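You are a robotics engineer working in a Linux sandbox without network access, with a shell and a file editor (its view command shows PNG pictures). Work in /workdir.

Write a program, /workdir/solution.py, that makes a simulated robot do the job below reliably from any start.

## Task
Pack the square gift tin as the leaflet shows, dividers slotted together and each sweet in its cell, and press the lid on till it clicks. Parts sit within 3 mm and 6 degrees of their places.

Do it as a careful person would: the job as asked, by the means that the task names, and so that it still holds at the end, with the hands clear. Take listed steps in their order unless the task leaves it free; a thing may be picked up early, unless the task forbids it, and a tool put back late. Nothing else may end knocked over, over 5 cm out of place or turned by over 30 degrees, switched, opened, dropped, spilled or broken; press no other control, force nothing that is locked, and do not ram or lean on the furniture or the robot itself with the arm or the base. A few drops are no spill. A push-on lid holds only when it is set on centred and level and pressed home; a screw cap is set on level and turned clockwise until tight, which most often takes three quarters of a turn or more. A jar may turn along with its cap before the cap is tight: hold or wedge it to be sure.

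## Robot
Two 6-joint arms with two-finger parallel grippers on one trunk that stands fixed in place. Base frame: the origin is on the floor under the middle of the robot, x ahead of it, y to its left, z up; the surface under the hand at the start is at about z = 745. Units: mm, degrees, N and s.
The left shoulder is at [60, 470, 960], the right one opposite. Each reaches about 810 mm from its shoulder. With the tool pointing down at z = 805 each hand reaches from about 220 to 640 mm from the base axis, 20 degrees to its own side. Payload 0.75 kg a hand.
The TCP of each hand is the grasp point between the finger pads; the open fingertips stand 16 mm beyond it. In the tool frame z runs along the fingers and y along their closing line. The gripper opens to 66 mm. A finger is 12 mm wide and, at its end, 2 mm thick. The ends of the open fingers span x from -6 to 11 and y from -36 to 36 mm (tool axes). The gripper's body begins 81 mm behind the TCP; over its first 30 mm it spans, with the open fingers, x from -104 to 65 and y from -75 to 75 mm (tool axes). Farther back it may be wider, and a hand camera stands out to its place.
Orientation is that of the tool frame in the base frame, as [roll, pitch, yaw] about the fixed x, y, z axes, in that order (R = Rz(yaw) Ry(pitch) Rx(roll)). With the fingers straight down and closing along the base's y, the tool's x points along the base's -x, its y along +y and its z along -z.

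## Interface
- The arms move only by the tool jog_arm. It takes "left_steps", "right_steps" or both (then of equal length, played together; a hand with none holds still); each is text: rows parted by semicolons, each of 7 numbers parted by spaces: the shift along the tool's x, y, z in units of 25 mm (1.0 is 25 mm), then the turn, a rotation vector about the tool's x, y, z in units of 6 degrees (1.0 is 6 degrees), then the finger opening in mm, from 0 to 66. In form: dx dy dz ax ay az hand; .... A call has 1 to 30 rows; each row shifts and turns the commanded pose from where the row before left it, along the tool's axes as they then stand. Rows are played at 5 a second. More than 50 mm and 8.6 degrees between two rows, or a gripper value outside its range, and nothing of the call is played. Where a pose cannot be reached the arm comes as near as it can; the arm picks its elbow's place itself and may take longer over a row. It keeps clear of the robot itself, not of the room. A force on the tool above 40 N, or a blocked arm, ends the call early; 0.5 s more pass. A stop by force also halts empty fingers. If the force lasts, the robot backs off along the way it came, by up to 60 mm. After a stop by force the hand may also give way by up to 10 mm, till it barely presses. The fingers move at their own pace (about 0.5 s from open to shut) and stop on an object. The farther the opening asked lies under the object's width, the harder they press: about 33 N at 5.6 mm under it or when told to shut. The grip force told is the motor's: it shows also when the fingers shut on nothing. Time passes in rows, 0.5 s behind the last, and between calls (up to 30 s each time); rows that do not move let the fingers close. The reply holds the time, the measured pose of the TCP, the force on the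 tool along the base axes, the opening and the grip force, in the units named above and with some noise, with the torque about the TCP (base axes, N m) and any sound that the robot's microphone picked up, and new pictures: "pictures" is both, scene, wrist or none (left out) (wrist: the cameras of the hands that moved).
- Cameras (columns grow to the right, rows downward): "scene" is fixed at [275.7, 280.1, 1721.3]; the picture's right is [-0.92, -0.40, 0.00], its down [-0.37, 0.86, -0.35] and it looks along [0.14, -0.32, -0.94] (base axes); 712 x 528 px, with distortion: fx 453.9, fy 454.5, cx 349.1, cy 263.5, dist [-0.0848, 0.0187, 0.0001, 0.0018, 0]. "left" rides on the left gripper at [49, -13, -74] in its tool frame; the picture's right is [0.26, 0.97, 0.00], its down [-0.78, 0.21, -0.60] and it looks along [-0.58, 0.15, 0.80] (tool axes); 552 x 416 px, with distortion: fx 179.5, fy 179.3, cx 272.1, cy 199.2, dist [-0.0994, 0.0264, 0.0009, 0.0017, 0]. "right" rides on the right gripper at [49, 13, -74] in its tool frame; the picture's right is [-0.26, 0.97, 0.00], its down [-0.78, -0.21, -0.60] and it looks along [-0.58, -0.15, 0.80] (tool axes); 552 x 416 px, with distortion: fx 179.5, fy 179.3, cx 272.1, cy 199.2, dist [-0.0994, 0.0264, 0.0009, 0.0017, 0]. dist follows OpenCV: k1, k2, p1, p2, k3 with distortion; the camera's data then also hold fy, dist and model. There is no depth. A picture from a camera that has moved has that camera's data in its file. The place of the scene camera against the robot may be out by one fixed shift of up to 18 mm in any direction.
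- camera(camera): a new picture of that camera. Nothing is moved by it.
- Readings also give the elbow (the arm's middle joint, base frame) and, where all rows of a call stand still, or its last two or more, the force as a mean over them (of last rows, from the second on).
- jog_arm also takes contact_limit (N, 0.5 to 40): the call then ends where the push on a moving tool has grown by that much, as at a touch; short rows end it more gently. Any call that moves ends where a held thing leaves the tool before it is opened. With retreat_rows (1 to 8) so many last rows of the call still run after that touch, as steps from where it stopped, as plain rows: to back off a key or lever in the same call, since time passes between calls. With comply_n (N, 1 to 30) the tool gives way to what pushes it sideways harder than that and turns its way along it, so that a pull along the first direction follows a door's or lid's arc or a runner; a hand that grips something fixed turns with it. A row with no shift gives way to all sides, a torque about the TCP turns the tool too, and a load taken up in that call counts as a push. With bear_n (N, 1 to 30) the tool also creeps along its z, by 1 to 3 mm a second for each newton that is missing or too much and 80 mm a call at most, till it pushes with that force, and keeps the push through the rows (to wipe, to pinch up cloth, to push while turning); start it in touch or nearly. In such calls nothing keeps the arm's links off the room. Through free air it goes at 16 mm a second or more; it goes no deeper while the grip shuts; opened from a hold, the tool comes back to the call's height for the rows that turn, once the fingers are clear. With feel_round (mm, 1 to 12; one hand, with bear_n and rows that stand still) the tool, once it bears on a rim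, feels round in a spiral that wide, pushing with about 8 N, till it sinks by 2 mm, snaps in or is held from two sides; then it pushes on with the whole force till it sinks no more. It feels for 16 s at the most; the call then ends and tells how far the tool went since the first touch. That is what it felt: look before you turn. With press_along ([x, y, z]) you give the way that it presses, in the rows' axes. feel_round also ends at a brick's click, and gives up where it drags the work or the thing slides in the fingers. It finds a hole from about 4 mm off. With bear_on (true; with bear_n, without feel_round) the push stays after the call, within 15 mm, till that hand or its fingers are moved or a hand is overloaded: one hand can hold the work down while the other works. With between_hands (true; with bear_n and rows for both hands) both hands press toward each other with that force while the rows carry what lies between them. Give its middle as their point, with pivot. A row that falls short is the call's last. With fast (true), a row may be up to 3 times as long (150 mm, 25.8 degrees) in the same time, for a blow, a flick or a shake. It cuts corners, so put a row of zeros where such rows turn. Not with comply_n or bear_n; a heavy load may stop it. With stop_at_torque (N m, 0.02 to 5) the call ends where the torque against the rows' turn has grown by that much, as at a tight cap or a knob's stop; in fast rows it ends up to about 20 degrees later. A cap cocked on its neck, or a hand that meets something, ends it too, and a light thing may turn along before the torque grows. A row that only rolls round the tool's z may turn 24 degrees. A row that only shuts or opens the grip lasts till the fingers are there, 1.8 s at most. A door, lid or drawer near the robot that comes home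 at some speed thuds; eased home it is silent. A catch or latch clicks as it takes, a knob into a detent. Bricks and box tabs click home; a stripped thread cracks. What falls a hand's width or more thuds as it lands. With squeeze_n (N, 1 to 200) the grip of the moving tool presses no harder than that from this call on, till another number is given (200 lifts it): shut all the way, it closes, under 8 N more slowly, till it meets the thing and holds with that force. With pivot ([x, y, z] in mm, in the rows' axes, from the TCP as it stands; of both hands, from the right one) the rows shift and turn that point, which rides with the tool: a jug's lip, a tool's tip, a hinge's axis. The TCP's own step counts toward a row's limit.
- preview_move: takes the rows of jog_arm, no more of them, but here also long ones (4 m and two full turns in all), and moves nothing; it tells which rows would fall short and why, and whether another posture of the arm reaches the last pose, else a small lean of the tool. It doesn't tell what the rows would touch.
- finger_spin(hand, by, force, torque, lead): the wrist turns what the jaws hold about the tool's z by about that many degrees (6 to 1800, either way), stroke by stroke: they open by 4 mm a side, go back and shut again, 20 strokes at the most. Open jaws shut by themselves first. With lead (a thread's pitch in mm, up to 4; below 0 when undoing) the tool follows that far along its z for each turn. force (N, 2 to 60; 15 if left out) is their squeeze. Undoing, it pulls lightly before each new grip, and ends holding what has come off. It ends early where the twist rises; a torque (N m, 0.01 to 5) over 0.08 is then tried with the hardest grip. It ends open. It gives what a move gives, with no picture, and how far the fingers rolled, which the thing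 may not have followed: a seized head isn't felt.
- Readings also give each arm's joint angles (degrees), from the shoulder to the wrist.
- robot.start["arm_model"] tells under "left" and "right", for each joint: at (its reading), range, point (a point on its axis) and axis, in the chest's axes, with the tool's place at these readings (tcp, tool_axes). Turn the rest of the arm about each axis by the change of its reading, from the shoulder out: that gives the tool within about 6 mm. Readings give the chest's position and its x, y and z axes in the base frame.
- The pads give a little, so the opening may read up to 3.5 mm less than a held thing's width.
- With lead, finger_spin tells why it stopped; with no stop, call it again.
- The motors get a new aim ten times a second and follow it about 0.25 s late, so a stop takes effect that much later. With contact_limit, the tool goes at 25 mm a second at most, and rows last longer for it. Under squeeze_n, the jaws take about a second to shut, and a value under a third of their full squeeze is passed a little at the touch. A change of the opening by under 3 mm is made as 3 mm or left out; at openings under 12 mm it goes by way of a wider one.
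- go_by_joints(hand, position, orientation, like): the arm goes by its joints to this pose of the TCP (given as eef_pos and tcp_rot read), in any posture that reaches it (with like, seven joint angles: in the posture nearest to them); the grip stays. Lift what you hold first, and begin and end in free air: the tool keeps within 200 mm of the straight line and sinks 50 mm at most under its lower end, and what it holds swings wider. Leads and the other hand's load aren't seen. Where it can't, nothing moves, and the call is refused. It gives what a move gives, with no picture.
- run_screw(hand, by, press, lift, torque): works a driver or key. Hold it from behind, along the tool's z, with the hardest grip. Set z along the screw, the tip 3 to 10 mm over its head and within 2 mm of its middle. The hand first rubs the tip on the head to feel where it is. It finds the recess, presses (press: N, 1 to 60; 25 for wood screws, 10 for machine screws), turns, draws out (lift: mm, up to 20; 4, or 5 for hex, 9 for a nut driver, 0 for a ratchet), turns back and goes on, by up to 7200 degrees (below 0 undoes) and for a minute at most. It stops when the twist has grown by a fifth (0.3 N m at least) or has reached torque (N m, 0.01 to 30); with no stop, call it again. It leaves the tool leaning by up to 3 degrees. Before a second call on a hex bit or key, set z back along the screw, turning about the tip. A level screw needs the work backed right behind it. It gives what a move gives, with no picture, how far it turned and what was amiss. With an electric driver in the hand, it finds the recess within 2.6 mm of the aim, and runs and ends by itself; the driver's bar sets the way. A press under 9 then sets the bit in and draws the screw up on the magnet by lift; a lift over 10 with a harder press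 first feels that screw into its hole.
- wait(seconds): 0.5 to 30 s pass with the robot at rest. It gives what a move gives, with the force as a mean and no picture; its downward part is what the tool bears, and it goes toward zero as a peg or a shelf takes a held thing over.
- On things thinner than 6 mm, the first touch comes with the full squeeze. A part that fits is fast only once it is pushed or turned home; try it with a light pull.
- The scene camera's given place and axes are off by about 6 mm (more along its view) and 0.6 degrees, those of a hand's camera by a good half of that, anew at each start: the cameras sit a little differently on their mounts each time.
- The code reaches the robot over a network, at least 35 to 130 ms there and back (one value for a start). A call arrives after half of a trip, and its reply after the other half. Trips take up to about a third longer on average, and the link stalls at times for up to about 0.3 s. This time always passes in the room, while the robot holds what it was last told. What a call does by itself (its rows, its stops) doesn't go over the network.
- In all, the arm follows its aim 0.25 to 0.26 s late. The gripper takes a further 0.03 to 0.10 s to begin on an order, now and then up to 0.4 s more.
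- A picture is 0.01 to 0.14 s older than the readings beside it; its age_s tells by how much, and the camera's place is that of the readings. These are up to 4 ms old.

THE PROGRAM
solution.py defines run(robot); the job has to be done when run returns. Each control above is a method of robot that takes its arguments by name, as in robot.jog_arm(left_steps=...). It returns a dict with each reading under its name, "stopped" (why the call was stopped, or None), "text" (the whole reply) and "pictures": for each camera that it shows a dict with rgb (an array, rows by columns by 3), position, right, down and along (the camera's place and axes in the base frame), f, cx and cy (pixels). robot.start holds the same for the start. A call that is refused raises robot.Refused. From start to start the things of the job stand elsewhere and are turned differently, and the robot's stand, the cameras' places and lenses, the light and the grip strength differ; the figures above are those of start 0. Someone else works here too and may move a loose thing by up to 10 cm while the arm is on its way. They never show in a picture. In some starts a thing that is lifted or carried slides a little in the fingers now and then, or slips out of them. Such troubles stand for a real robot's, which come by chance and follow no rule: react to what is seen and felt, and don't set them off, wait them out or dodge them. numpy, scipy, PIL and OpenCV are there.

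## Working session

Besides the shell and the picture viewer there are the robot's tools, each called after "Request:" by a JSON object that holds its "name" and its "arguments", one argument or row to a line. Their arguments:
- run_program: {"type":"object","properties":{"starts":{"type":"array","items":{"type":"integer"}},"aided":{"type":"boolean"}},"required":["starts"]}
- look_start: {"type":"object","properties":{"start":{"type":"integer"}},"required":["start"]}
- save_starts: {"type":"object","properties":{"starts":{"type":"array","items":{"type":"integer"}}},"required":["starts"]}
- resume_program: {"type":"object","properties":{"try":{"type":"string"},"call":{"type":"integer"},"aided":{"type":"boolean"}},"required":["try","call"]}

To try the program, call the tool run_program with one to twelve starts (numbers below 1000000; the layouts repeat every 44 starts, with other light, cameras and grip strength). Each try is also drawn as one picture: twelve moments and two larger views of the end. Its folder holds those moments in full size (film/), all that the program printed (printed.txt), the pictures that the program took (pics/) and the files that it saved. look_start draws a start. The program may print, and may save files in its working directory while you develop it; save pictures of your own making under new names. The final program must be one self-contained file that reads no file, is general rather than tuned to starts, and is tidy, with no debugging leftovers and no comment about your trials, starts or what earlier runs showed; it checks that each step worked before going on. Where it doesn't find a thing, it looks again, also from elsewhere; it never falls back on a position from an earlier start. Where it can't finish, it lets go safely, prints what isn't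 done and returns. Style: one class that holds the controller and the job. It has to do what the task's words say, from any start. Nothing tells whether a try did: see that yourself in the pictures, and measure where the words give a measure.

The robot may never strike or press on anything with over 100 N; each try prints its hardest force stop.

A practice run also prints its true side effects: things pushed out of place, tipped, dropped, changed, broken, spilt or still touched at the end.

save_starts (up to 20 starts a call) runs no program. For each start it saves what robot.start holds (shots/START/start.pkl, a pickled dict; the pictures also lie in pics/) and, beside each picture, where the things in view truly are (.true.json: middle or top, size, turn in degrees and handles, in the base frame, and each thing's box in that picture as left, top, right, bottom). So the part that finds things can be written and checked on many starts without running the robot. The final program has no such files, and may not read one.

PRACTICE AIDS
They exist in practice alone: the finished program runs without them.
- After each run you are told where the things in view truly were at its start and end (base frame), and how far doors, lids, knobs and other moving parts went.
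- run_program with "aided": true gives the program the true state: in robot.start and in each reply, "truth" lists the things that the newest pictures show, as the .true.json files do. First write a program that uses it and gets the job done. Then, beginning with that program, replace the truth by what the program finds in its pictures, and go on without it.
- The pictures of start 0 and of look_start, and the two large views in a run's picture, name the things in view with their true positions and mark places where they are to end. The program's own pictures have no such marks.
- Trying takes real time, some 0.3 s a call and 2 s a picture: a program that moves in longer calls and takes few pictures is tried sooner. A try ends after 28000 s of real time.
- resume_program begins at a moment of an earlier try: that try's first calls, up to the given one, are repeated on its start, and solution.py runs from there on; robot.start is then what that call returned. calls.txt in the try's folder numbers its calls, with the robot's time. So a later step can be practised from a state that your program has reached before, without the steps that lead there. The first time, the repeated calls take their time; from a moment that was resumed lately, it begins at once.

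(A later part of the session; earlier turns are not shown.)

```bash
cd /workdir && cat src/c_plan.py src/d_ctl.py
```

```text
# ---------------------------------------------------------------------------------- planning

# How each thing is held: height of the hold over its foot, how far the fingertips reach beyond the
# hold, its width there, how much wider the fingers come down, and the squeeze (soft food dents from 7 N on).
HOLDS = {"tin": SimpleNamespace(height=38.0, depth=0.0, width=2.5, room=16.0, squeeze=200),
         "lid": SimpleNamespace(height=36.0, depth=9.0, width=27.0, room=16.0, squeeze=200),
         "card": SimpleNamespace(height=14.0, depth=0.0, width=2.4, room=16.0, squeeze=200),
         "blondie": SimpleNamespace(height=9.5, depth=0.0, width=32.0, room=10.0, squeeze=3),
         "fudge": SimpleNamespace(height=13.0, depth=0.0, width=29.0, room=10.0, squeeze=3),
         "snowball": SimpleNamespace(height=16.0, depth=4.0, width=32.0, room=11.0, squeeze=3)}
LET_GO = 4.0                        # by so much the fingers open in a cell
HOVER = TABLE + TIN_TOP + 16.0      # a carried thing's foot stays this high
FINGER_ENDS = corners((-1.3, 8.9, 0, 0.6, 15.7)), corners((-15.9, 17, 4.1, 19.1, -25))
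HAND_BODY = corners((-28, 28, -75, 75, -81), (-104, 65, -26, 26, -81), (45, 60, -25, 25, -68),
                    (-112, 40, -26, 26, -145), (-45, 45, -45, 45, -220))
HAND = np.r_[HAND_BODY, corners((-6, 11, -20, 20, 16))]
DIRECTIONS = np.array([(turn("z", around) @ turn("y", slant))[:3, 2]
                       for around in range(0, 360, 15) for slant in range(30, 151, 20)])


def clearance(points, others):
    """The width of the gap between two convex clouds of points."""
    return ((points @ DIRECTIONS.T).min(0) - (others @ DIRECTIONS.T).max(0)).max()


def reachable(side, pose):
    wrist = pose[:3, 3] - WRIST * pose[:3, 2]
    if not 230 < np.linalg.norm(wrist - shoulder(side)) < REACH or pose[0, 3] < 245:
        return False
    q = joints_for(side, pose)
    return abs(q[3]) < 95 and 16 < q[4] < 118 and abs(q[5]) < 155


def within_reach(side, pose, bend=22):
    """The pose, leaned outward about the fingertips as far as it takes to keep the elbow so far bent."""
    tip = carry(pose, TIP)
    pivot = shift(*tip) @ turn("z", bearing(side, tip))
    for lean in range(0, 40, 2):
        leaned = pivot @ turn("y", -lean) @ inverse(pivot) @ pose
        if joints_for(side, leaned)[2] > bend:
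            break
    return leaned


def lookout(side, x, y, way):
    """A tool pose whose camera sees that spot of the table from so far, clear of the fingers."""
    outward = bearing(side, (x, y))
    for lean in range(-4, 60, 4):
        pose = shift(x, y, TABLE) @ turn("z", outward) @ turn("y", 180 - lean) @ shift(0.14 * way - 49, 0, 74 - way)
        pose = shift(z=max(0, CLEAR - carry(pose, TIP)[2])) @ pose
        if reachable(side, pose):
            return pose
    return None


def viewpoints(side, camera, mount, things, other=None):
    """Tool poses from which the shut hand's camera measures these things well, best first.

    Each thing is (kind, pose, doubt, solids that hide it, solids that look like it). The poses
    keep clear of the leaflet and of the other hand, if that is given as a cloud of points.
    """
    random = np.random.default_rng(1)
    middle = things[0][1][:3, 3] * (1, 1, 0) + (0, 0, TABLE + TIN_TOP)
    found = []
    for _ in range(9000):
        swing, lean, spin, way, across, up = random.uniform((-70, 0, -150, 160, -42, 12), (70, 44, 150, 330, 42, 40))
        tool = turn("z", bearing(side, middle) + swing) @ turn("y", 180 - lean) @ turn("z", spin)
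        sight = tool @ mount @ turn("x", up) @ turn("y", across)
        tool = shift(*middle - carry(sight, (0, 0, way))) @ tool
        hand = carry(tool, HAND)
        if hand[:, 2].min() < CLEAR or hand[:, 0].max() > max(590, middle[0] + 130) or not reachable(side, tool):
            continue
        if other is not None and (clearance(hand, other) < 45 or SIGN[side] * (hand - other.mean(0))[:, 1].mean() < 60):
            continue
        view = SimpleNamespace(**{**vars(camera), "pose": tool @ mount, "hands": gripper(tool, 0)})
        worth = 0.0
        for kind, pose, doubt, solids, alike in things:
            edges = visible_edges(view, kind, pose, solids, alike)
            motion = np.concatenate([np.zeros((1, 6))] + [part.motion for part in edges])
            worth += np.linalg.slogdet(motion.T @ motion + np.diag(1 / np.square(doubt)))[1] + 2 * math.log(len(motion))
        found.append((worth, tool))
        if len(found) == 300:
            break
    if not found:
        raise RuntimeError(f"the {side} hand has no place to look from")
    return [tool for _, tool in sorted(found, key=lambda item: -item[0])]


def varied(side, poses, count, known):
    """Picks the poses whose joint angles differ most from each other and from the known ones."""
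    joints = np.array([joints_for(side, pose) for pose in poses])
    weights, chosen, known = (2, 1, 1, 1, 1, 0.5), [], list(known)
    for _ in range(count):
        index = distance.cdist(joints * weights, np.array(known) * weights).min(1).argmax() if known else 0
        known.append(joints[index])
        chosen.append(poses[index])
    return chosen


def fingers_at(tool, gap, z):
    """The corners (x, y) of the fingers at a height."""
    low, high = (np.concatenate([carry(frame, end) for frame in finger_frames(tool, gap)]) for end in FINGER_ENDS)
    return (low + (high - low) * ((z - low[:, 2:]) / (high - low)[:, 2:]))[:, :2]


def finger_room(tool, gap):
    """Least distance of the fingers from the rim and from the dividers, which give a little; in the tin's frame."""
    cell = CELL * np.round(carry(tool, TIP)[:2] / CELL)
    return min(TIN_IN - np.abs(fingers_at(tool, gap, TIN_TOP)).max(),
               SLOT - np.abs(fingers_at(tool, gap, GRID_TOP) - cell).max())


def cover(kind):
    """How far the fingertips reach down over a thing that they hold."""
    return (KNOB_TOP if kind == "lid" else SIZE[kind][2]) - HOLDS[kind].height + HOLDS[kind].depth


def grips(kind):
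    """Ways to hold a thing: a cost, and the tool's pose in the thing's frame."""
    hold = HOLDS[kind]
    spots = {"tin": [((x / 40) ** 2, shift(x, y)) for x in (-50, -25, 0, 25, 50) for y in (-91.2, 91.2)],
             "lid": [(0, turn("z", yaw)) for yaw in range(0, 90, 15)],
             "card": [(0, shift()), (15, shift(-48))]}.get(kind, [(0, shift())])
    for (cost, spot), lean in itertools.product(spots, range(-20, 41 if kind == "lid" else 33, 4)):
        yield cost + (lean / 10) ** 2, spot @ shift(z=hold.height) @ pointing_down(0, lean) @ shift(z=hold.depth)


def inside(pose, tin, height=math.inf):
    """Whether a pose lies within the tin's walls and under that height."""
    return np.all(np.abs(carry(inverse(tin), pose[:3, 3])) < (TIN_IN, TIN_IN, height))


def in_cell(kind, pose, tin):
    return kind in SWEETS and inside(pose, tin)


def stances(kind, pose, tin):
    """The turns in which a symmetric thing may be taken or put; in a cell it may be tipped off the wall."""
    rolls = (0, -3, 3, -6, 6) if in_cell(kind, pose, tin) and apart(pose, tin) > SLOT else (0,)
    return [SimpleNamespace(angle=angle, cost=(roll / 6) ** 2, pose=turn("z", angle) @ tipped(kind, roll))
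            for angle in range(0, 360, PERIOD[kind]) for roll in rolls]


def tipped(kind, roll):
    return shift(z=SIZE[kind][1] / 2 * abs(math.sin(math.radians(roll)))) @ turn("x", roll)


def strain(side, kind, pose, grip, tin):
    """What it costs a hand to hold a thing at this pose, infinite where it cannot."""
    tool = pose @ grip
    if not (reachable(side, tool) and reachable(side, shift(z=max(20, HOVER - pose[2, 3])) @ tool)):
        return math.inf
    near_tin = apart(pose, tin) < 230 and kind != "lid"
    if carry(tool, HAND_BODY)[:, 2].min() < TABLE + (TIN_TOP + 4 if near_tin else 30):
        return math.inf
    q = joints_for(side, tool)
    cost = (q[5] / 110) ** 4 + (q[3] / 70) ** 2 + 4 * (30 / q[2]) ** 3 + 8 / q[4]
    if in_cell(kind, pose, tin):
        room = finger_room(inverse(tin) @ tool, HOLDS[kind].width + LET_GO)
        cost += math.inf if room < -2.5 else 0.6 * max(0, 4 - room) ** 2
    return cost


def plan(side, kind, source, target, tin):
    """The easiest way for a hand to take a thing from one pose to another; its cost is infinite if there is none.

    The tin has to end in the very heading asked for, and the fudge should, for its pecan's sake.
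    """
    takes, puts = stances(kind, source, tin), stances(kind, target, tin)
    change = np.subtract.outer([take.angle for take in takes], [put.angle for put in puts])
    fine = np.where(change % {"tin": 360, "fudge": 180}.get(kind, 1), math.inf if kind == "tin" else 40, 0)
    best = SimpleNamespace(cost=math.inf)
    for cost, grip in sorted(grips(kind), key=lambda item: item[0]):
        if cost > best.cost:
            break
        first = [take.cost + strain(side, kind, source @ take.pose, grip, tin) for take in takes]
        if min(first) == math.inf:
            continue
        last = [put.cost + strain(side, kind, target @ put.pose, grip, tin) for put in puts]
        costs = cost + np.add.outer(first, last) + fine
        if costs.min() < best.cost:
            i, j = np.unravel_index(costs.argmin(), costs.shape)
            best = SimpleNamespace(side=side, cost=costs.min(), grip=grip, take=takes[i].pose, put=puts[j].pose)
    return best


def route(kind, source, place, tin, empty_cells):
    """The first leg of the easiest way to a place in the tin: direct, or to an empty cell for a new grip."""
    def leg(side, start, stop):
        return SimpleNamespace(**vars(plan(side, kind, start, tin @ stop, tin)), stop=stop)

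    ways = [leg(side, source, place) for side in OTHER]
    if kind in SWEETS and min(way.cost for way in ways) > 13:
        for cell, angle in itertools.product(empty_cells, (0, 90) if kind == "fudge" else (0,)):
            way = leg(RIGHT, source, cell @ turn("z", angle))
            way.cost += 6 + min(leg(side, tin @ way.stop, place).cost for side in OTHER)
            ways.append(way)
    return min(ways, key=lambda way: way.cost)


def border(pose, length, width):
    """Points all round a rectangle."""
    x, y = np.linspace(-length / 2, length / 2, 20), np.linspace(-width / 2, width / 2, 20)
    return carry(pose, [(a, b, 0) for a, b in [*itertools.product(x, y[[0, -1]]), *itertools.product(x[[0, -1]], y)]])


def tin_spots(tin, obstacles, edge_x):
    """Free spots to slide the tin to, those that serve both arms best first."""
    def overhang(pose):
        return edge_x - carry(pose, corners((-TIN_OUT, TIN_OUT, -TIN_OUT, TIN_OUT, 0)))[:, 0].min()

    def room(pose):
        sides = np.abs(carry(inverse(pose), obstacles)[:, :2]).max(1).min(initial=500) - TIN_OUT
        off_leaflet = 0.5 * (tin[0, 3] - pose[0, 3]) + 8 - 0.3 * abs(pose[1, 3] - tin[1, 3])
        return np.array([sides - 14, pose[0, 3] - edge_x - 72, off_leaflet])

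    def cost(pose):
        left, right = (math.hypot(*(pose[:3, 3] - shoulder(side))[:2]) for side in (LEFT, RIGHT))
        return ((max(0, left - 560) / 16) ** 2 + (max(0, right - 520) / 36) ** 2 + max(0, overhang(pose) + 5) / 8
                + (wrap(yaw_of(pose), 90) / 20) ** 2 + apart(pose, tin) / 150)

    square_up = -wrap(yaw_of(tin), 90)
    spots = [shift(x, y) @ level(tin, TABLE) @ turn("z", square_up * part)
             for x in range(-260, 1, 10) for y in range(-200, 201, 10) for part in (0, 0.5, 0.8, 1)]
    needed = np.minimum(room(tin) - 1, 0)
    for spot in sorted(spots, key=cost):
        if all(np.all(room(blend(tin, spot, part)) >= needed) for part in np.linspace(1, 0.1, 10)):
            yield spot


def explain(sightings, mounts):
    """The joint offsets, camera mounts and places of the tin that agree best with the sightings.

    A sighting holds what one hand's camera saw of its own fingers (stay None) or of the tin during
    one of its stays at one place. Those that the others contradict are left out.
    """
    places = {seen.stay: level(seen.pose, TABLE) for seen in sightings if seen.stay is not None}
    doubt = np.array([1, 1, 1, 2.5, 2.5, 2.5, 3.5, 3.5, 3.5, 0.35, 0.35, 0.35])
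    used = list(sightings)

    def model(x):
        hands = dict(zip(mounts, x[:24].reshape(2, 12) * doubt))
        return SimpleNamespace(used=used, offset={side: part[:6] for side, part in hands.items()},
                               mount={side: mounts[side] @ twist(part[6:]) for side, part in hands.items()},
                               tin={stay: places[stay] @ shift(a, b) @ turn("z", c)
                                    for stay, (a, b, c) in zip(places, x[24:].reshape(-1, 3))})

    def errors(x):
        now, parts = model(x), [x[:24], x[24:] / 100]
        for seen in used:
            pose = now.mount[seen.side] @ seen.from_camera
            if seen.stay is not None:
                pose = inverse(now.tin[seen.stay]) @ tool_pose(seen.side, seen.joints + now.offset[seen.side]) @ pose
            parts.append(seen.weight @ untwist(pose))
        return np.concatenate(parts)

    while True:
        solution = least_squares(errors, np.zeros(24 + 3 * len(places)), method="lm", ftol=1e-4)
        misfits = np.sum(solution.fun[len(solution.x):].reshape(-1, 6) ** 2, 1)
        if misfits.max(initial=0) < 45:
            return model(solution.x)
        del used[misfits.argmax()]


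# ----------------------------------------------------------------------------------- the job

# The leaflet's steps: what goes in, and its places in the tin.
LEAFLET = [("card", [shift(0, y, TIN_FLOOR) for y in (SLOT, -SLOT)]),
           ("card", [shift(x, 0, TIN_FLOOR) @ turn("z", 90) for x in (SLOT, -SLOT)]),
           ("blondie", [shift(z=TIN_FLOOR)]),
           ("blondie", [shift(z=TIN_FLOOR + SIZE["blondie"][2])]),
           ("fudge", [shift(x, y, TIN_FLOOR) for x in (CELL, -CELL) for y in (CELL, -CELL)]),
           ("snowball", [shift(x, y, TIN_FLOOR) for x, y in ((CELL, 0), (0, CELL), (-CELL, 0), (0, -CELL))]),
           ("lid", [shift(z=LID_HOME)])]
STEPS = [(kind, place) for kind, places in LEAFLET for place in places]

# Spots (x, y, distance) from which each hand looks over its half of the table.
SURVEY = {LEFT: [(400, 300, 330), (620, 300, 380), (300, 340, 330), (420, 170, 280), (420, 440, 280), (290, 220, 280),
                 (290, 440, 280), (520, 380, 300), (620, 120, 340), (700, 450, 340)],
          RIGHT: [(470, -250, 360), (340, -260, 300), (400, -130, 280), (540, -170, 280), (560, -340, 280),
                  (430, -380, 280), (300, -380, 280), (290, -130, 280), (640, -200, 280)]}


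def loose_thing(kind, pose, merit=1.0, notched=0.0):
    """A thing that is still to be moved: how well it was seen and, of a divider, how clearly its slots face up."""
    return SimpleNamespace(kind=kind, pose=pose, merit=merit, notched=notched, inspected=False)


class TinPacker:
    """Drives both arms, keeps track of the things on the table and does the job."""

    def __init__(self, robot):
        self.robot, self.reply = robot, robot.start
        self.arms = {}
        for side in (LEFT, RIGHT):
            read, camera = self.read(side), make_view(robot.camera(camera=side)["pictures"][side])
            mount = inverse(read) @ camera.pose
            self.arms[side] = SimpleNamespace(aim=read, goal=read, lost_aim=True, opening=min(self.gap(side), 66),
                                              trim=np.zeros(6), offset=np.zeros(6), camera=camera,
                                              given_mount=mount, mount=mount, load=None, hold=None, source=None)
        self.sightings, self.stay, self.model = [], 0, None
        self.tin, self.tin_lost, self.spot = None, True, None
        self.tray, self.vacant, self.edge = None, None, 240.0
        self.loose, self.packed, self.way = [], [], None
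        self.heard = ""

    # ------------------------------------------------------------------------------ the arms

    def read(self, side):
        pose = shift(*self.reply[side + "_eef_pos"])
        pose[:3, :3] = Rotation.from_euler("xyz", self.reply[side + "_tcp_rot"], degrees=True).as_matrix()
        return pose

    def gap(self, side):
        return float(self.reply[side + "_finger_gap"])

    def joints(self, side):
        return joints_for(side, self.read(side)) + self.arms[side].offset

    def tool(self, side):
        """Where the tool truly is, as far as the calibration knows."""
        return tool_pose(side, self.joints(side))

    def command(self, side, q, lead=0.0):
        """The pose to ask for so that the arm comes to rest at the true joint angles q."""
        arm = self.arms[side]
        return tool_pose(side, q - arm.offset - sag(q) + arm.trim + lead)

    def jump(self, side, pose):
        """Goes to a pose in free air by an absolute order, after which the arm's aim is known."""
        arm = self.arms[side]
        aim = self.command(side, joints_for(side, pose))
        angles = Rotation.from_matrix(aim[:3, :3]).as_euler("xyz", degrees=True)
        self.reply = self.robot.go_by_joints(hand=side, position=aim[:3, 3].tolist(), orientation=angles.tolist())
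        arm.aim, arm.goal, arm.lost_aim = aim, pose, False

    def play(self, side, aims, **options):
        """Plays commanded poses as rows; raises if the robot ends the call early."""
        arm = self.arms[side]
        for first in range(0, len(aims), 30):
            rows = []
            for aim in aims[first:first + 30]:
                step = untwist(inverse(arm.aim) @ aim) / (25, 25, 25, 6, 6, 6)
                rows.append(" ".join(f"{value:.5f}" for value in (*step, arm.opening)))
                arm.aim = aim
            self.reply = self.robot.jog_arm(**{side + "_steps": "; ".join(rows)}, **options)
            self.heard += str(self.reply.get("heard", ""))
            reason = self.reply["stopped"] or next((key for key in self.reply if "out of reach" in key), None)
            if reason:
                arm.aim, arm.goal, arm.lost_aim = self.command(side, self.joints(side)), self.tool(side), True
                raise RuntimeError(f"the {side} arm stopped: {reason}")

    def move(self, side, pose, step=20.0, straight=True, learn=0.12):
        """Moves the fingertips along a line (or by the joints, at an even height), leading the friction."""
        arm = self.arms[side]
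        start, end = self.joints(side), joints_for(side, pose)
        if end[2] < 12:
            raise RuntimeError(f"the {side} arm does not reach that far")
        first, last = carry(self.tool(side), TIP), carry(pose, TIP)
        for count in itertools.count(1):
            path = [tool_pose(side, q) for q in np.linspace(start, end, count + 1)]
            path = [shift(*(tip - carry(way, TIP)) * (straight, straight, 1)) @ way
                    for way, tip in zip(path, np.linspace(first, last, count + 1))]
            steps = np.array([untwist(inverse(a) @ b) for a, b in zip(path, path[1:])]).reshape(-1, 2, 3)
            if np.all(np.linalg.norm(steps, axis=2) < (step, min(6.0, step / 3))) or count > 150:
                break
        path = [joints_for(side, way) for way in path]
        aims, lead = [], np.zeros(6)
        for before, q in zip(path, path[1:]):
            lead = np.clip(lead + 8 * (q - before), -friction(q), friction(q))
            aims.append(self.command(side, q, lead))
        slack = np.linalg.norm(untwist(inverse(arm.aim) @ aims[0]).reshape(2, 3), axis=1)
        parts = math.ceil(max(slack / (48, 8.4)))
        aims = [blend(arm.aim, aims[0], k / parts) for k in range(1, parts)] + aims
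        self.play(side, aims + [aims[-1]] * 2 + [self.command(side, end)])
        arm.goal = pose
        arm.trim = np.clip(arm.trim + learn * np.clip(end - self.joints(side), -1, 1), -2, 2)

    def miss(self, side):
        """How far the fingertips are from their goal, along the base axes."""
        return carry(self.tool(side), TIP) - carry(self.arms[side].goal, TIP)

    def settle(self, side, pose, within=1.0, step=20.0):
        """Moves to a pose and corrects until the fingertips are there."""
        for attempt in range(8):
            self.move(side, pose, step, learn=0.3 if attempt else 0.12)
            if np.linalg.norm(self.miss(side) * (1, 1, 0.5)) < within + 0.06 * attempt:
                return

    def travel(self, side, pose):
        """Goes to a pose over everything on the table."""
        here = self.tool(side)
        rise, drop = (CLEAR - carry(end, TIP)[2] for end in (here, pose))
        if rise > 5:
            self.move(side, within_reach(side, shift(z=rise) @ here))
        if self.arms[side].lost_aim:
            self.jump(side, self.tool(side))
        self.move(side, within_reach(side, shift(z=drop) @ pose) if drop > 5 else pose, 36, straight=False)
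        if drop > 5:
            self.move(side, pose)

    def set_fingers(self, side, opening):
        """Opens or shuts the fingers, no harder than what they hold can bear."""
        arm = self.arms[side]
        if opening != arm.opening:
            arm.opening = float(np.clip(opening, 0, 66))
            squeeze = HOLDS[arm.load].squeeze if arm.load else 200
            self.play(side, [arm.aim] * (3 if squeeze == 200 else 7), squeeze_n=squeeze)

    def look(self, camera):
        """A new picture, placed by the calibration and with the hands marked as things in the way."""
        view = make_view(self.robot.camera(camera=camera)["pictures"][camera])
        if camera in self.arms:
            view.side, view.joints, view.tool = camera, joints_for(camera, self.read(camera)), self.tool(camera)
            view.pose = view.tool @ self.arms[camera].mount
        view.hands = [solid for side in self.arms for solid in gripper(self.tool(side), self.gap(side))]
        return view
```

```bash
cd /workdir && cat src/e_see.py; sed -n '/^def snowball_edges/,/^def finger_edges/p' src/b_vis.py
```

```text
    # --------------------------------------------------------------------- finding the things

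    def park(self, side):
        pose = shift(360, SIGN[side] * 430, 1000) @ pointing_down(-SIGN[side] * 30, 5)
        if np.linalg.norm((self.tool(side) - pose)[:3, 3]) > 30:
            self.travel(side, pose)

    def look_around(self, side, spots):
        """Pictures of one spot (x, y, distance) after another."""
        for spot in spots:
            pose = lookout(side, *spot)
            if pose is not None:
                self.park(OTHER[side])
                self.travel(side, pose)
                yield self.look(side)

    def contents(self, tin, kinds=tuple(SIZE)):
        """What is in the tin, as solids."""
        return [placed(body(kind, 1.5), tin @ place) for kind, place in self.packed if kind in kinds]

    def carried(self):
        return [placed(body(arm.load, 2), self.tool(side) @ arm.hold) for side, arm in self.arms.items() if arm.load]

    def spot_tin(self, view):
        """Measures the tin in a picture that shows most of it: where it was last, or anywhere else."""
        def guesses():
            if self.tin is not None:
                yield self.tin
            for _, pose in find("tin", view, (280, 740, -300, 300), 2, self.carried()):
                yield pose if self.tin is None else turned_like(pose, self.tin, 90)

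        for guess in guesses():
            seen = fit("tin", guess, [view], (8, 8, 6, 2.5, 2.5, 3), 14, self.contents(guess) + self.carried())
            if seen.count > 90 and seen.share > 0.74:
                return seen
        return None

    def find_tin(self, side):
        near = [] if self.tin is None else [(*self.tin[:2, 3], 330)]
        spots = near + [(470, 0, 400), (470, 120, 380), (470, -120, 380), (590, 0, 380), (380, 0, 340)]
        overview = [self.look("scene")] if self.tin is None else []
        for view in itertools.chain(overview, self.look_around(side, spots)):
            seen = self.spot_tin(view)
            if seen:
                self.tin, self.tin_lost = level(seen.pose @ shift(z=TIN_TOP), TABLE), False
                return
        raise RuntimeError("the tin is not to be seen")

    def learn(self, view, seen, stay):
        """Adds a sighting of the tin, or of the fingers if there is no stay, to the calibration."""
        doubt = np.diag(np.repeat((0.1, 0.3) if stay is None else (0.35, 0.12), 3)) ** 2
        weight = np.linalg.cholesky(inverse(inverse(seen.information + 1e-4 * np.eye(6)) + doubt)).T
        self.sightings.append(SimpleNamespace(side=view.side, joints=view.joints, pose=seen.pose, stay=stay,
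                                              weight=weight, from_camera=inverse(view.pose) @ seen.pose))
        self.model = explain(self.sightings, {side: arm.given_mount for side, arm in self.arms.items()})
        self.tin = self.model.tin.get(stay, self.tin)
        for side, arm in self.arms.items():
            arm.offset, arm.mount = self.model.offset[side], self.model.mount[side]

    def find_fingers(self, side):
        """Finds how the camera sits on the hand, from the fingers in its picture."""
        self.set_fingers(side, SHOWN_GAP)
        for view in self.look_around(side, [(x, SIGN[side] * y, 330) for x, y in ((440, 300), (480, 200), (400, 100))]):
            view.hands = []
            seen = fit("fingers", view.tool, [view], (3.5, 3.5, 3.5, 0.4, 0.4, 0.4), 20)
            if seen.share > 0.8:
                self.learn(view, seen, None)
                return
        raise RuntimeError(f"the {side} camera does not show its fingers")

    def sight_tin(self, side, count):
        """Sights the tin from so many sides; gives the evidence that its x axis runs from guide to guide."""
        arm, evidence = self.arms[side], []
        self.park(OTHER[side])
        self.set_fingers(side, 0)
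        good = viewpoints(side, arm.camera, arm.mount, [("tin", self.tin, (3, 3, 3, 2, 2, 2), [], [])])
        known = [seen.joints for seen in self.sightings if seen.side == side and seen.stay == self.stay]
        for pose in varied(side, good[:len(good) // 3 + 1], count + 4, known):
            self.travel(side, pose)
            view = self.look(side)
            seen = self.spot_tin(view)
            if seen:
                self.learn(view, seen, self.stay)
                evidence.append(guide_evidence(view, seen.pose) - guide_evidence(view, seen.pose @ turn("z", 90)))
                if len(evidence) == count:
                    return sum(evidence)
        raise RuntimeError(f"the {side} camera cannot measure the tin")

    def calibrate(self):
        """Has both cameras sight the tin, which must stay put meanwhile; lays its x axis from guide to guide."""
        self.sightings = [seen for seen in self.sightings if seen.stay != self.stay]
        self.tin_lost = True
        evidence = sum(self.sight_tin(side, count) for side, count in ((RIGHT, 3), (LEFT, 6), (RIGHT, 3)))
        if sum(seen.stay == self.stay for seen in self.model.used) < 10:
            raise RuntimeError("the sightings of the tin disagree")
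        self.stay, self.tin_lost = self.stay + 1, False
        if evidence < 0:
            self.tin = self.tin @ turn("z", 90)

    def surroundings(self, kind, pose):
        """The solids that may hide a thing at this pose, and those that look like it."""
        solids = [placed(wall, self.tin) for wall in TIN_WALLS]
        solids += self.contents(self.tin, [other for other in SIZE if other != kind])
        alike = self.contents(self.tin, [kind])
        if kind in ("card", "blondie"):
            alike += [placed(body(kind, 1.5), thing.pose) for thing in self.stock(kind)
                      if not overlaps(kind, pose, thing.pose[:3, 3]) or thing.pose[2, 3] < pose[2, 3] - 12]
        if kind == "card" and apart(pose, self.tin) > 120 and pose[2, 3] < TABLE + FOOT[kind] + 4:
            solids.append(placed(RACK, pose))
        return solids, alike

    def measure(self, kind, guess, views, spread, radius, share=0.45):
        """A thing's pose near the guess, or None if no such share of its edges bears it out."""
        solids, alike = self.surroundings(kind, guess)
        covered = kind == "blondie" and blocked(carry(guess, (0, 0, 60)), carry(guess, [(0, 0, 25)]), alike)[0]
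        fits = [fit("covered blondie" if covered else kind, guess, views, spread, radius, solids, alike)]
        if kind == "card" and spread[0] > 3:
            along = lengthwise(views, fits[0].pose, alike)
            if abs(along) > 6:
                fits.insert(0, fit(kind, fits[0].pose @ shift(along), views, spread, radius, solids, alike))
        if kind == "fudge":
            across = np.take(spread, (1, 0, 2, 4, 3, 5))
            fits.append(fit(kind, guess @ turn("z", 90), views, across, radius, solids, alike))
        seen = max(fits, key=lambda result: result.count * result.share)
        count, share = (50, share + 0.15) if kind == "lid" else (12, share)
        return seen if seen.count >= count and seen.share > share else None

    def take_stock(self, side, wanted, spots):
        """Looks from one spot after another until it has found the wanted number of each kind of thing."""
        self.forget(*wanted)
        self.set_fingers(side, 0)
        tin = [placed(body("tin", 4), self.tin)]
        for view in self.look_around(side, spots):
            x, y, _ = carry(view.tool, (0, 0, view.tool[2, 3] - TABLE))
            span = view.pose[2, 3] - TABLE
            area = (max(self.edge + 10, x - span), min(860, x + span), y - span, y + span)
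            for kind, count in wanted.items():
                for score, guess in find(kind, view, area, count + 1, tin):
                    seen = self.measure(kind, guess, [view], (8 if kind == "card" else 3, 3, 1, 0.3, 0.3, 4), 7)
                    if not seen:
                        continue
                    same = [t for t in self.loose if t.kind == kind and overlaps(kind, t.pose, seen.pose[:3, 3])]
                    if all(score * seen.share > thing.merit for thing in same):
                        self.loose = [thing for thing in self.loose if not any(thing is old for old in same)]
                        notched = notches(view, seen.pose) if kind == "card" else 0.0
                        self.loose.append(loose_thing(kind, level(seen.pose), score * seen.share, notched))
            self.loose.sort(key=lambda thing: -thing.merit)
            if all(sum(thing.merit > LOOKS[kind][1] for thing in self.stock(kind)) >= count
                   for kind, count in wanted.items()):
                break
        self.loose = [thing for kind in SIZE for thing in self.stock(kind)[:wanted.get(kind)]]

    def stock(self, kind):
        return [thing for thing in self.loose if thing.kind == kind]

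    def forget(self, *kinds):
        """Has the things of these kinds looked for anew."""
        self.loose = [thing for thing in self.loose if thing.kind not in kinds]

    def measure_tin(self, views):
        """Measures the tin near its last place; gives the pictures, each placed so that it agrees with the tin."""
        solids = self.contents(self.tin) + self.carried()
        seen = views and fit("tin", level(self.tin, TABLE), views, (4, 4, 0.4, 0.15, 0.15, 2), 15, solids)
        if not seen or seen.count < 16 or seen.share < 0.62:
            self.tin_lost = True
            raise RuntimeError("the tin is not where it was")
        self.tin = seen.pose
        for view in views if len(views) > 1 else []:
            alone = fit("tin", self.tin, [view], (0.7, 0.7, 0.5, 0.2, 0.2, 0.2), 4, solids)
            view.pose = self.tin @ inverse(alone.pose) @ view.pose
        return views

    def look_at_tin(self, *cameras):
        return self.measure_tin([self.look(camera) for camera in cameras])

    def look_into_tin(self, *sides):
        """Pictures of the tin from over each of its quarters."""
        views, (x, y) = [], self.tin[:2, 3]
        for side in sides:
            self.set_fingers(side, 48)
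            views += self.look_around(side, itertools.product((x - 30, x + 70), (y - 30, y + 30), [210]))
        return self.measure_tin(views)

    def confirm(self, side, thing):
        """Measures a loose thing from close by, and from either side if it does not show well."""
        if thing.kind == "tin":
            self.look_at_tin(side)
            thing.pose = self.tin
            return
        here = self.tool(side)
        for aside in (0, 14, -14):
            if aside:
                self.move(side, within_reach(side, shift(z=15) @ here @ shift(y=aside)))
            view = self.look(side)
            seen = self.measure(thing.kind, thing.pose, [view], (4, 4, 0.5, 0.2, 0.2, 3), 14)
            if seen:
                break
        else:
            self.forget(thing.kind)
            raise RuntimeError(f"the {thing.kind} is not where it was")
        if aside:
            self.move(side, here)
        thing.pose, thing.inspected = level(seen.pose), True
        if thing.kind == "card":
            thing.notched = max(thing.notched, notches(view, seen.pose))

    def follow(self, side, spread, *watcher):
        """Measures the tin, unless the lid hides it, and how the held thing sits in the fingers; gives its pose."""
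        arm, cameras = self.arms[side], (side, *watcher)
        self.check_hold(side)
        views = [self.look(camera) for camera in cameras] if arm.load == "lid" else self.look_at_tin(*cameras)
        guess = views[0].tool @ arm.hold
        seen = (self.measure(arm.load, guess, views, spread, 14)
                or self.measure(arm.load, guess, views, np.multiply(spread, 2.5), 36)
                or self.measure(arm.load, guess, views, spread, 14, share=0.28))
        if not seen:
            raise RuntimeError(f"the {arm.load} does not show in the fingers")
        pose = turned_like(seen.pose, guess, PERIOD[arm.load])
        arm.hold = inverse(views[0].tool) @ pose
        return pose
def snowball_edges(eye):
    """Where the red paper case meets the ball, the outline of the case, and that of the ball over it."""
    outward = circle(36)
    inner, top, foot = (outward * radius + (0, 0, z) for radius, z in CASE_RINGS)
    facing = np.sum((eye - top) * outward, 1) / (eye - top)[:, 2]
    outer = np.where(facing[:, None] > 0.3, foot, top)
    near, along = facing > -0.3, np.cross((0, 0, 1), outward)
    return [("frill", inner[near], along[near], outward[near]), ("case", outer[near], along[near], outward[near]),
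            ball_edge(eye)]


def fudge_edges(eye):
    """Its outline, and that of the oval pecan, which lies along its x axis."""
    ring = circle(30)
    outward = ring / PECAN / np.linalg.norm(ring / PECAN, axis=1, keepdims=True)
    pecan = "pecan", (ring + (0, 0, 1)) * PECAN, np.cross((0, 0, 1), outward), outward
    return outline("brown", SIZE["fudge"], eye) + [pecan]


def blondie_edges(eye):
    """Its outline, and the top edges of the sides that face the eye, as these may lie in deep shade."""
    top = edge("shade", (15.9, -13.5, 16.7), (15.9, 13.5, 16.7), (1, 0, 0), 1.6)
    return outline("orange", SIZE["blondie"], eye) + square(lambda eye: [top] * int(eye[0] > 24), eye)


def finger_edges(eye):
```

```bash
cd /workdir && cat src/f_hand.py
```

```text
    # ------------------------------------------------------------------------------- handling

    def holds(self, side):
        """Whether the fingers still stand as wide as their load."""
        arm = self.arms[side]
        if arm.load and not max(0.4, HOLDS[arm.load].width - 9) < self.gap(side) < HOLDS[arm.load].width + 7:
            self.forget(arm.load)
            arm.load = None
        return bool(arm.load)

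    def check_hold(self, side):
        kind = self.arms[side].load
        if not self.holds(side):
            raise RuntimeError(f"the {kind} is not in the fingers")

    def hover(self, way, thing):
        """Takes the open hand over a thing and looks at it."""
        height = cover(thing.kind) + (55 if thing.kind == "card" else 36)
        self.park(OTHER[way.side])
        self.set_fingers(way.side, 48)
        self.travel(way.side, within_reach(way.side, shift(z=height) @ thing.pose @ way.take @ way.grip))
        self.confirm(way.side, thing)

    def pick(self, way, thing):
        """Grips a thing, looking at it again on the way down."""
        side, arm, kind, planned = way.side, self.arms[way.side], thing.kind, thing.pose

        def source():
            return turned_like(thing.pose, planned, PERIOD[kind]) @ way.take

        self.hover(way, thing)
        self.set_fingers(side, HOLDS[kind].width + (6 if in_cell(kind, thing.pose, self.tin) else HOLDS[kind].room))
        self.settle(side, shift(z=cover(kind) + 7) @ source() @ way.grip, 1.5)
        self.confirm(side, thing)
        self.settle(side, source() @ way.grip, 1.0, 10)
        self.loose = [other for other in self.loose if other is not thing]
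        arm.load, arm.source = kind, source()
        if kind in SWEETS and not in_cell(kind, thing.pose, self.tin):
            self.vacant = thing.pose
        self.set_fingers(side, 0)
        arm.hold = inverse(way.grip)        # the fingers centre and straighten what they shut on
        arm.hold[::2, 3] = (inverse(self.tool(side)) @ arm.source)[::2, 3]
        self.check_hold(side)

    def holding(self, side, pose, height=0.0):
        """The tool pose that puts the held thing so high above this pose in the tin."""
        return within_reach(side, self.tin @ shift(z=height) @ pose @ inverse(self.arms[side].hold), 20)

    def lift(self, side):
        """Raises the fingertips, and what they hold, over the tin's rim."""
        arm, here = self.arms[side], self.tool(side)
        rise = HOVER - ((here @ arm.hold)[2, 3] if arm.load else carry(here, TIP)[2])
        if rise > 4:
            self.move(side, within_reach(side, shift(z=rise) @ here), 10)

    def bring(self, side, target):
        """Lifts the held thing and carries it over its place in the tin, first drawing it back from the leaflet."""
        self.lift(side)
        self.check_hold(side)
        over = self.holding(side, target, HOVER - TABLE - target[2, 3])
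        if self.tool(side)[0, 3] > over[0, 3] + 150:
            self.move(side, shift(-110) @ self.tool(side))
        self.move(side, over, 24, straight=False)

    def release(self, side, more):
        """Opens the fingers by so much and draws them up."""
        self.set_fingers(side, self.gap(side) + more)
        self.arms[side].load = None
        self.lift(side)

    def watch(self, way, kind, doubt, heights):
        """Takes the free hand to where its camera sees a thing at these heights over its place in the tin."""
        side, arm = OTHER[way.side], self.arms[OTHER[way.side]]
        target, things = self.tin @ way.stop @ way.put, []
        for height in heights:
            pose = shift(z=height) @ target
            solids, alike = self.surroundings(kind, pose)
            things.append((kind, pose, doubt, solids + gripper(pose @ way.grip, HOLDS[kind].width), alike))
        things.append(("tin", self.tin, (3, 3, 0.3, 0.1, 0.1, 2),
                       gripper(things[0][1] @ way.grip, HOLDS[kind].width) + [placed(body(kind), things[0][1])], []))
        x, y, z = SIZE[kind]
        other = np.r_[carry(way.grip, HAND), corners((-x / 2, x / 2, -y / 2, y / 2, z))]
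        swept = [carry(level(target, z) @ turn("y", tilt), other) for z in (target[2, 3], HOVER) for tilt in (-5, 5)]
        poses = viewpoints(side, arm.camera, arm.mount, things, np.concatenate(swept))
        self.set_fingers(side, 0)
        self.travel(side, poses[0])

    def offset(self, kind, place, pose):
        """The twist by which a thing is off its place in the tin."""
        return untwist(inverse(self.tin @ place) @ turned_like(pose, self.tin @ place, PERIOD[kind]))

    def enter_card(self, way):
        """Gets a divider past the rim. It is barely shorter than the tin is wide, so one end goes in
        first and keeps pushing the wall while the other end follows."""
        side, watcher, target = way.side, OTHER[way.side], way.stop @ way.put
        end = -1 if way.grip[0, 2] >= 0 else 1

        def tilted(room, depth, tilt):
            corner = shift(end * (TIN_IN - room), 0, TIN_TOP - TIN_FLOOR - depth) @ turn("y", end * tilt)
            return self.holding(side, target @ corner @ shift(-end * SIZE["card"][0] / 2))

        self.bring(side, target @ shift(-7 * end))
        self.follow(side, (5, 0.4, 2.5, 0.1, 4, 0.3), watcher)
        self.settle(side, tilted(8, 9, 7), 2, 8)
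        before = self.tin @ target
        for room in (-2.5, -5.5, -8.5):
            self.move(side, tilted(room, 8, 5), 3, learn=0)
            self.look_at_tin(side)
            if end * (inverse(before) @ self.tin @ target)[0, 3] > 1.2:
                break
        pose = self.follow(side, (2, 0.3, 2, 0.1, 3, 0.3), watcher)
        self.arms[side].hold = self.arms[side].hold @ shift(-(inverse(self.tin @ target) @ pose)[0, 3])
        self.move(side, tilted(-4.5, 13, 1), 2, learn=0)

    def slot_card(self, way):
        """Lowers a divider into the guides, or into the slots of those that it crosses."""
        side, watcher, target = way.side, OTHER[way.side], way.stop @ way.put

        def off():
            error = self.offset("card", target, self.follow(side, (0.3, 0.3, 2, 0.1, 3, 0.3), watcher))
            self.arms[side].hold = self.arms[side].hold @ shift(-error[0])      # the walls centre it
            return error

        self.watch(way, "card", (4, 0.05, 2, 0.05, 4, 0.05), (50, 0))
        if not inside(self.tool(side) @ self.arms[side].hold, self.tin, GRID_TOP):
            self.enter_card(way)
        push = 4
        for _ in range(8):
            error = off()
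            if error[2] < 2.2 and np.all(np.abs(error[1:]) < (2.5, 6, 5, 3, 1.5)):
                self.move(side, shift(z=-2) @ self.tool(side), learn=0)
                self.release(side, 12)
                return
            if TIN_FLOOR + error[2] + TIN_IN * abs(math.radians(error[4])) > TIN_TOP - 3:
                raise RuntimeError("the divider hangs on the rim")
            if error[2] > 23:
                self.settle(side, self.holding(side, target, 34), 0.9, 4)
                off()
                self.move(side, self.holding(side, target, 17), 3, learn=0)
            else:
                self.move(side, self.holding(side, target, -push), 3, learn=0)
                push = min(push + 6, 22)
        raise RuntimeError("the divider has not gone home")

    def set_sweet(self, way):
        """Lowers a sweet into its cell, but not so far that it drags one under it along, or that the
        opening fingers wedge between the dividers and lift them."""
        side, target = way.side, way.stop @ way.put

        def wedged(tool):
            return np.ptp(fingers_at(inverse(self.tin) @ tool, self.gap(side) + LET_GO, GRID_TOP), 0).max() > CELL - 4.4

        self.park(OTHER[side])
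        self.bring(side, target)
        self.follow(side, (3, 1, 2.5, 1.5, 3, 3))
        self.settle(side, self.holding(side, target, 42 - target[2, 3]), 2.5, 10)
        self.follow(side, (2, 1, 1.5, 1.5, 2, 3))
        least = 3.0 if way.stop[2, 3] > TIN_FLOOR + 1 else 0.8
        air = next(air for air in itertools.count(least, 0.5) if not wedged(self.holding(side, target, air - 1)))
        self.settle(side, self.holding(side, target, air + 4), 2, 8)
        for more in (0, 1.5, 3):
            self.settle(side, self.holding(side, target, air + more), 0.9, 3)
            if not wedged(self.tool(side)):
                break
        self.release(side, LET_GO)

    def lay_lid(self, way):
        """Lays the lid over the rim, and anew toward any side that stays up; gives the tool's pose there.

        The lid hides the tin from the hand that holds it, so the other looks whether the tin has moved.
        """
        side, target, spread, known = way.side, way.stop @ way.put, (3, 3, 4, 3, 3, 3), self.tin
        self.watch(way, "lid", spread, (30,))
        self.look_at_tin(OTHER[side])
        self.tin, self.tin_lost = level(known if apart(known, self.tin) < 5 else self.tin, TABLE), True
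        self.bring(side, target)
        self.follow(side, spread)
        nudge = np.zeros(2)
        for _ in range(6):
            self.settle(side, shift(*nudge) @ self.holding(side, target, 21), 2)
            self.follow(side, spread)
            seat = shift(*nudge) @ self.holding(side, target)
            self.settle(side, shift(z=17) @ seat, 0.8)
            self.move(side, shift(z=-2) @ seat, 3, learn=0)
            lid = self.follow(side, spread)
            if tilt_of(lid) < 1.6 and lid[2, 3] < TABLE + LID_HOME + 5:
                return seat
            nudge += np.clip(-45 * lid[:2, 2], -2.5, 2.5)
        raise RuntimeError("the lid does not go over the rim")

    def set_lid(self, way):
        """Sets the lid on centred and level, and presses harder and harder until it clicks."""
        side, self.heard = way.side, ""
        seat = self.lay_lid(way)
        inward = turn("z", bearing(side, seat[:3, 3]))
        for depth in (18, 26, 34, 44, 54):
            self.move(side, shift(*carry(inward, (-0.35 * depth, 0, -depth))) @ seat, 3, learn=0)
            if "snap" in self.heard or "click" in self.heard:
                self.move(side, self.tool(side), learn=0)
                self.release(side, 20)
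                return
        raise RuntimeError("the lid does not click")

    def set_down(self, side, pose):
        """Sets what the hand holds down outside the tin."""
        target = inverse(self.tin) @ pose
        self.park(OTHER[side])
        self.bring(side, target)
        self.settle(side, self.holding(side, target, 10), 0.8)
        self.move(side, self.holding(side, target), 3, learn=0)
        self.release(side, 10)

    def unstack(self, thing):
        """Takes the upper blondie back to the tray, to get at the one under it."""
        self.way = route(thing.kind, thing.pose, inverse(self.tin) @ self.vacant, self.tin, [])
        if self.way.cost == math.inf:
            raise RuntimeError("the tray is out of reach")
        self.pick(self.way, thing)
        self.set_down(self.way.side, self.vacant @ self.way.put)
        self.loose.append(loose_thing(thing.kind, self.vacant))
```

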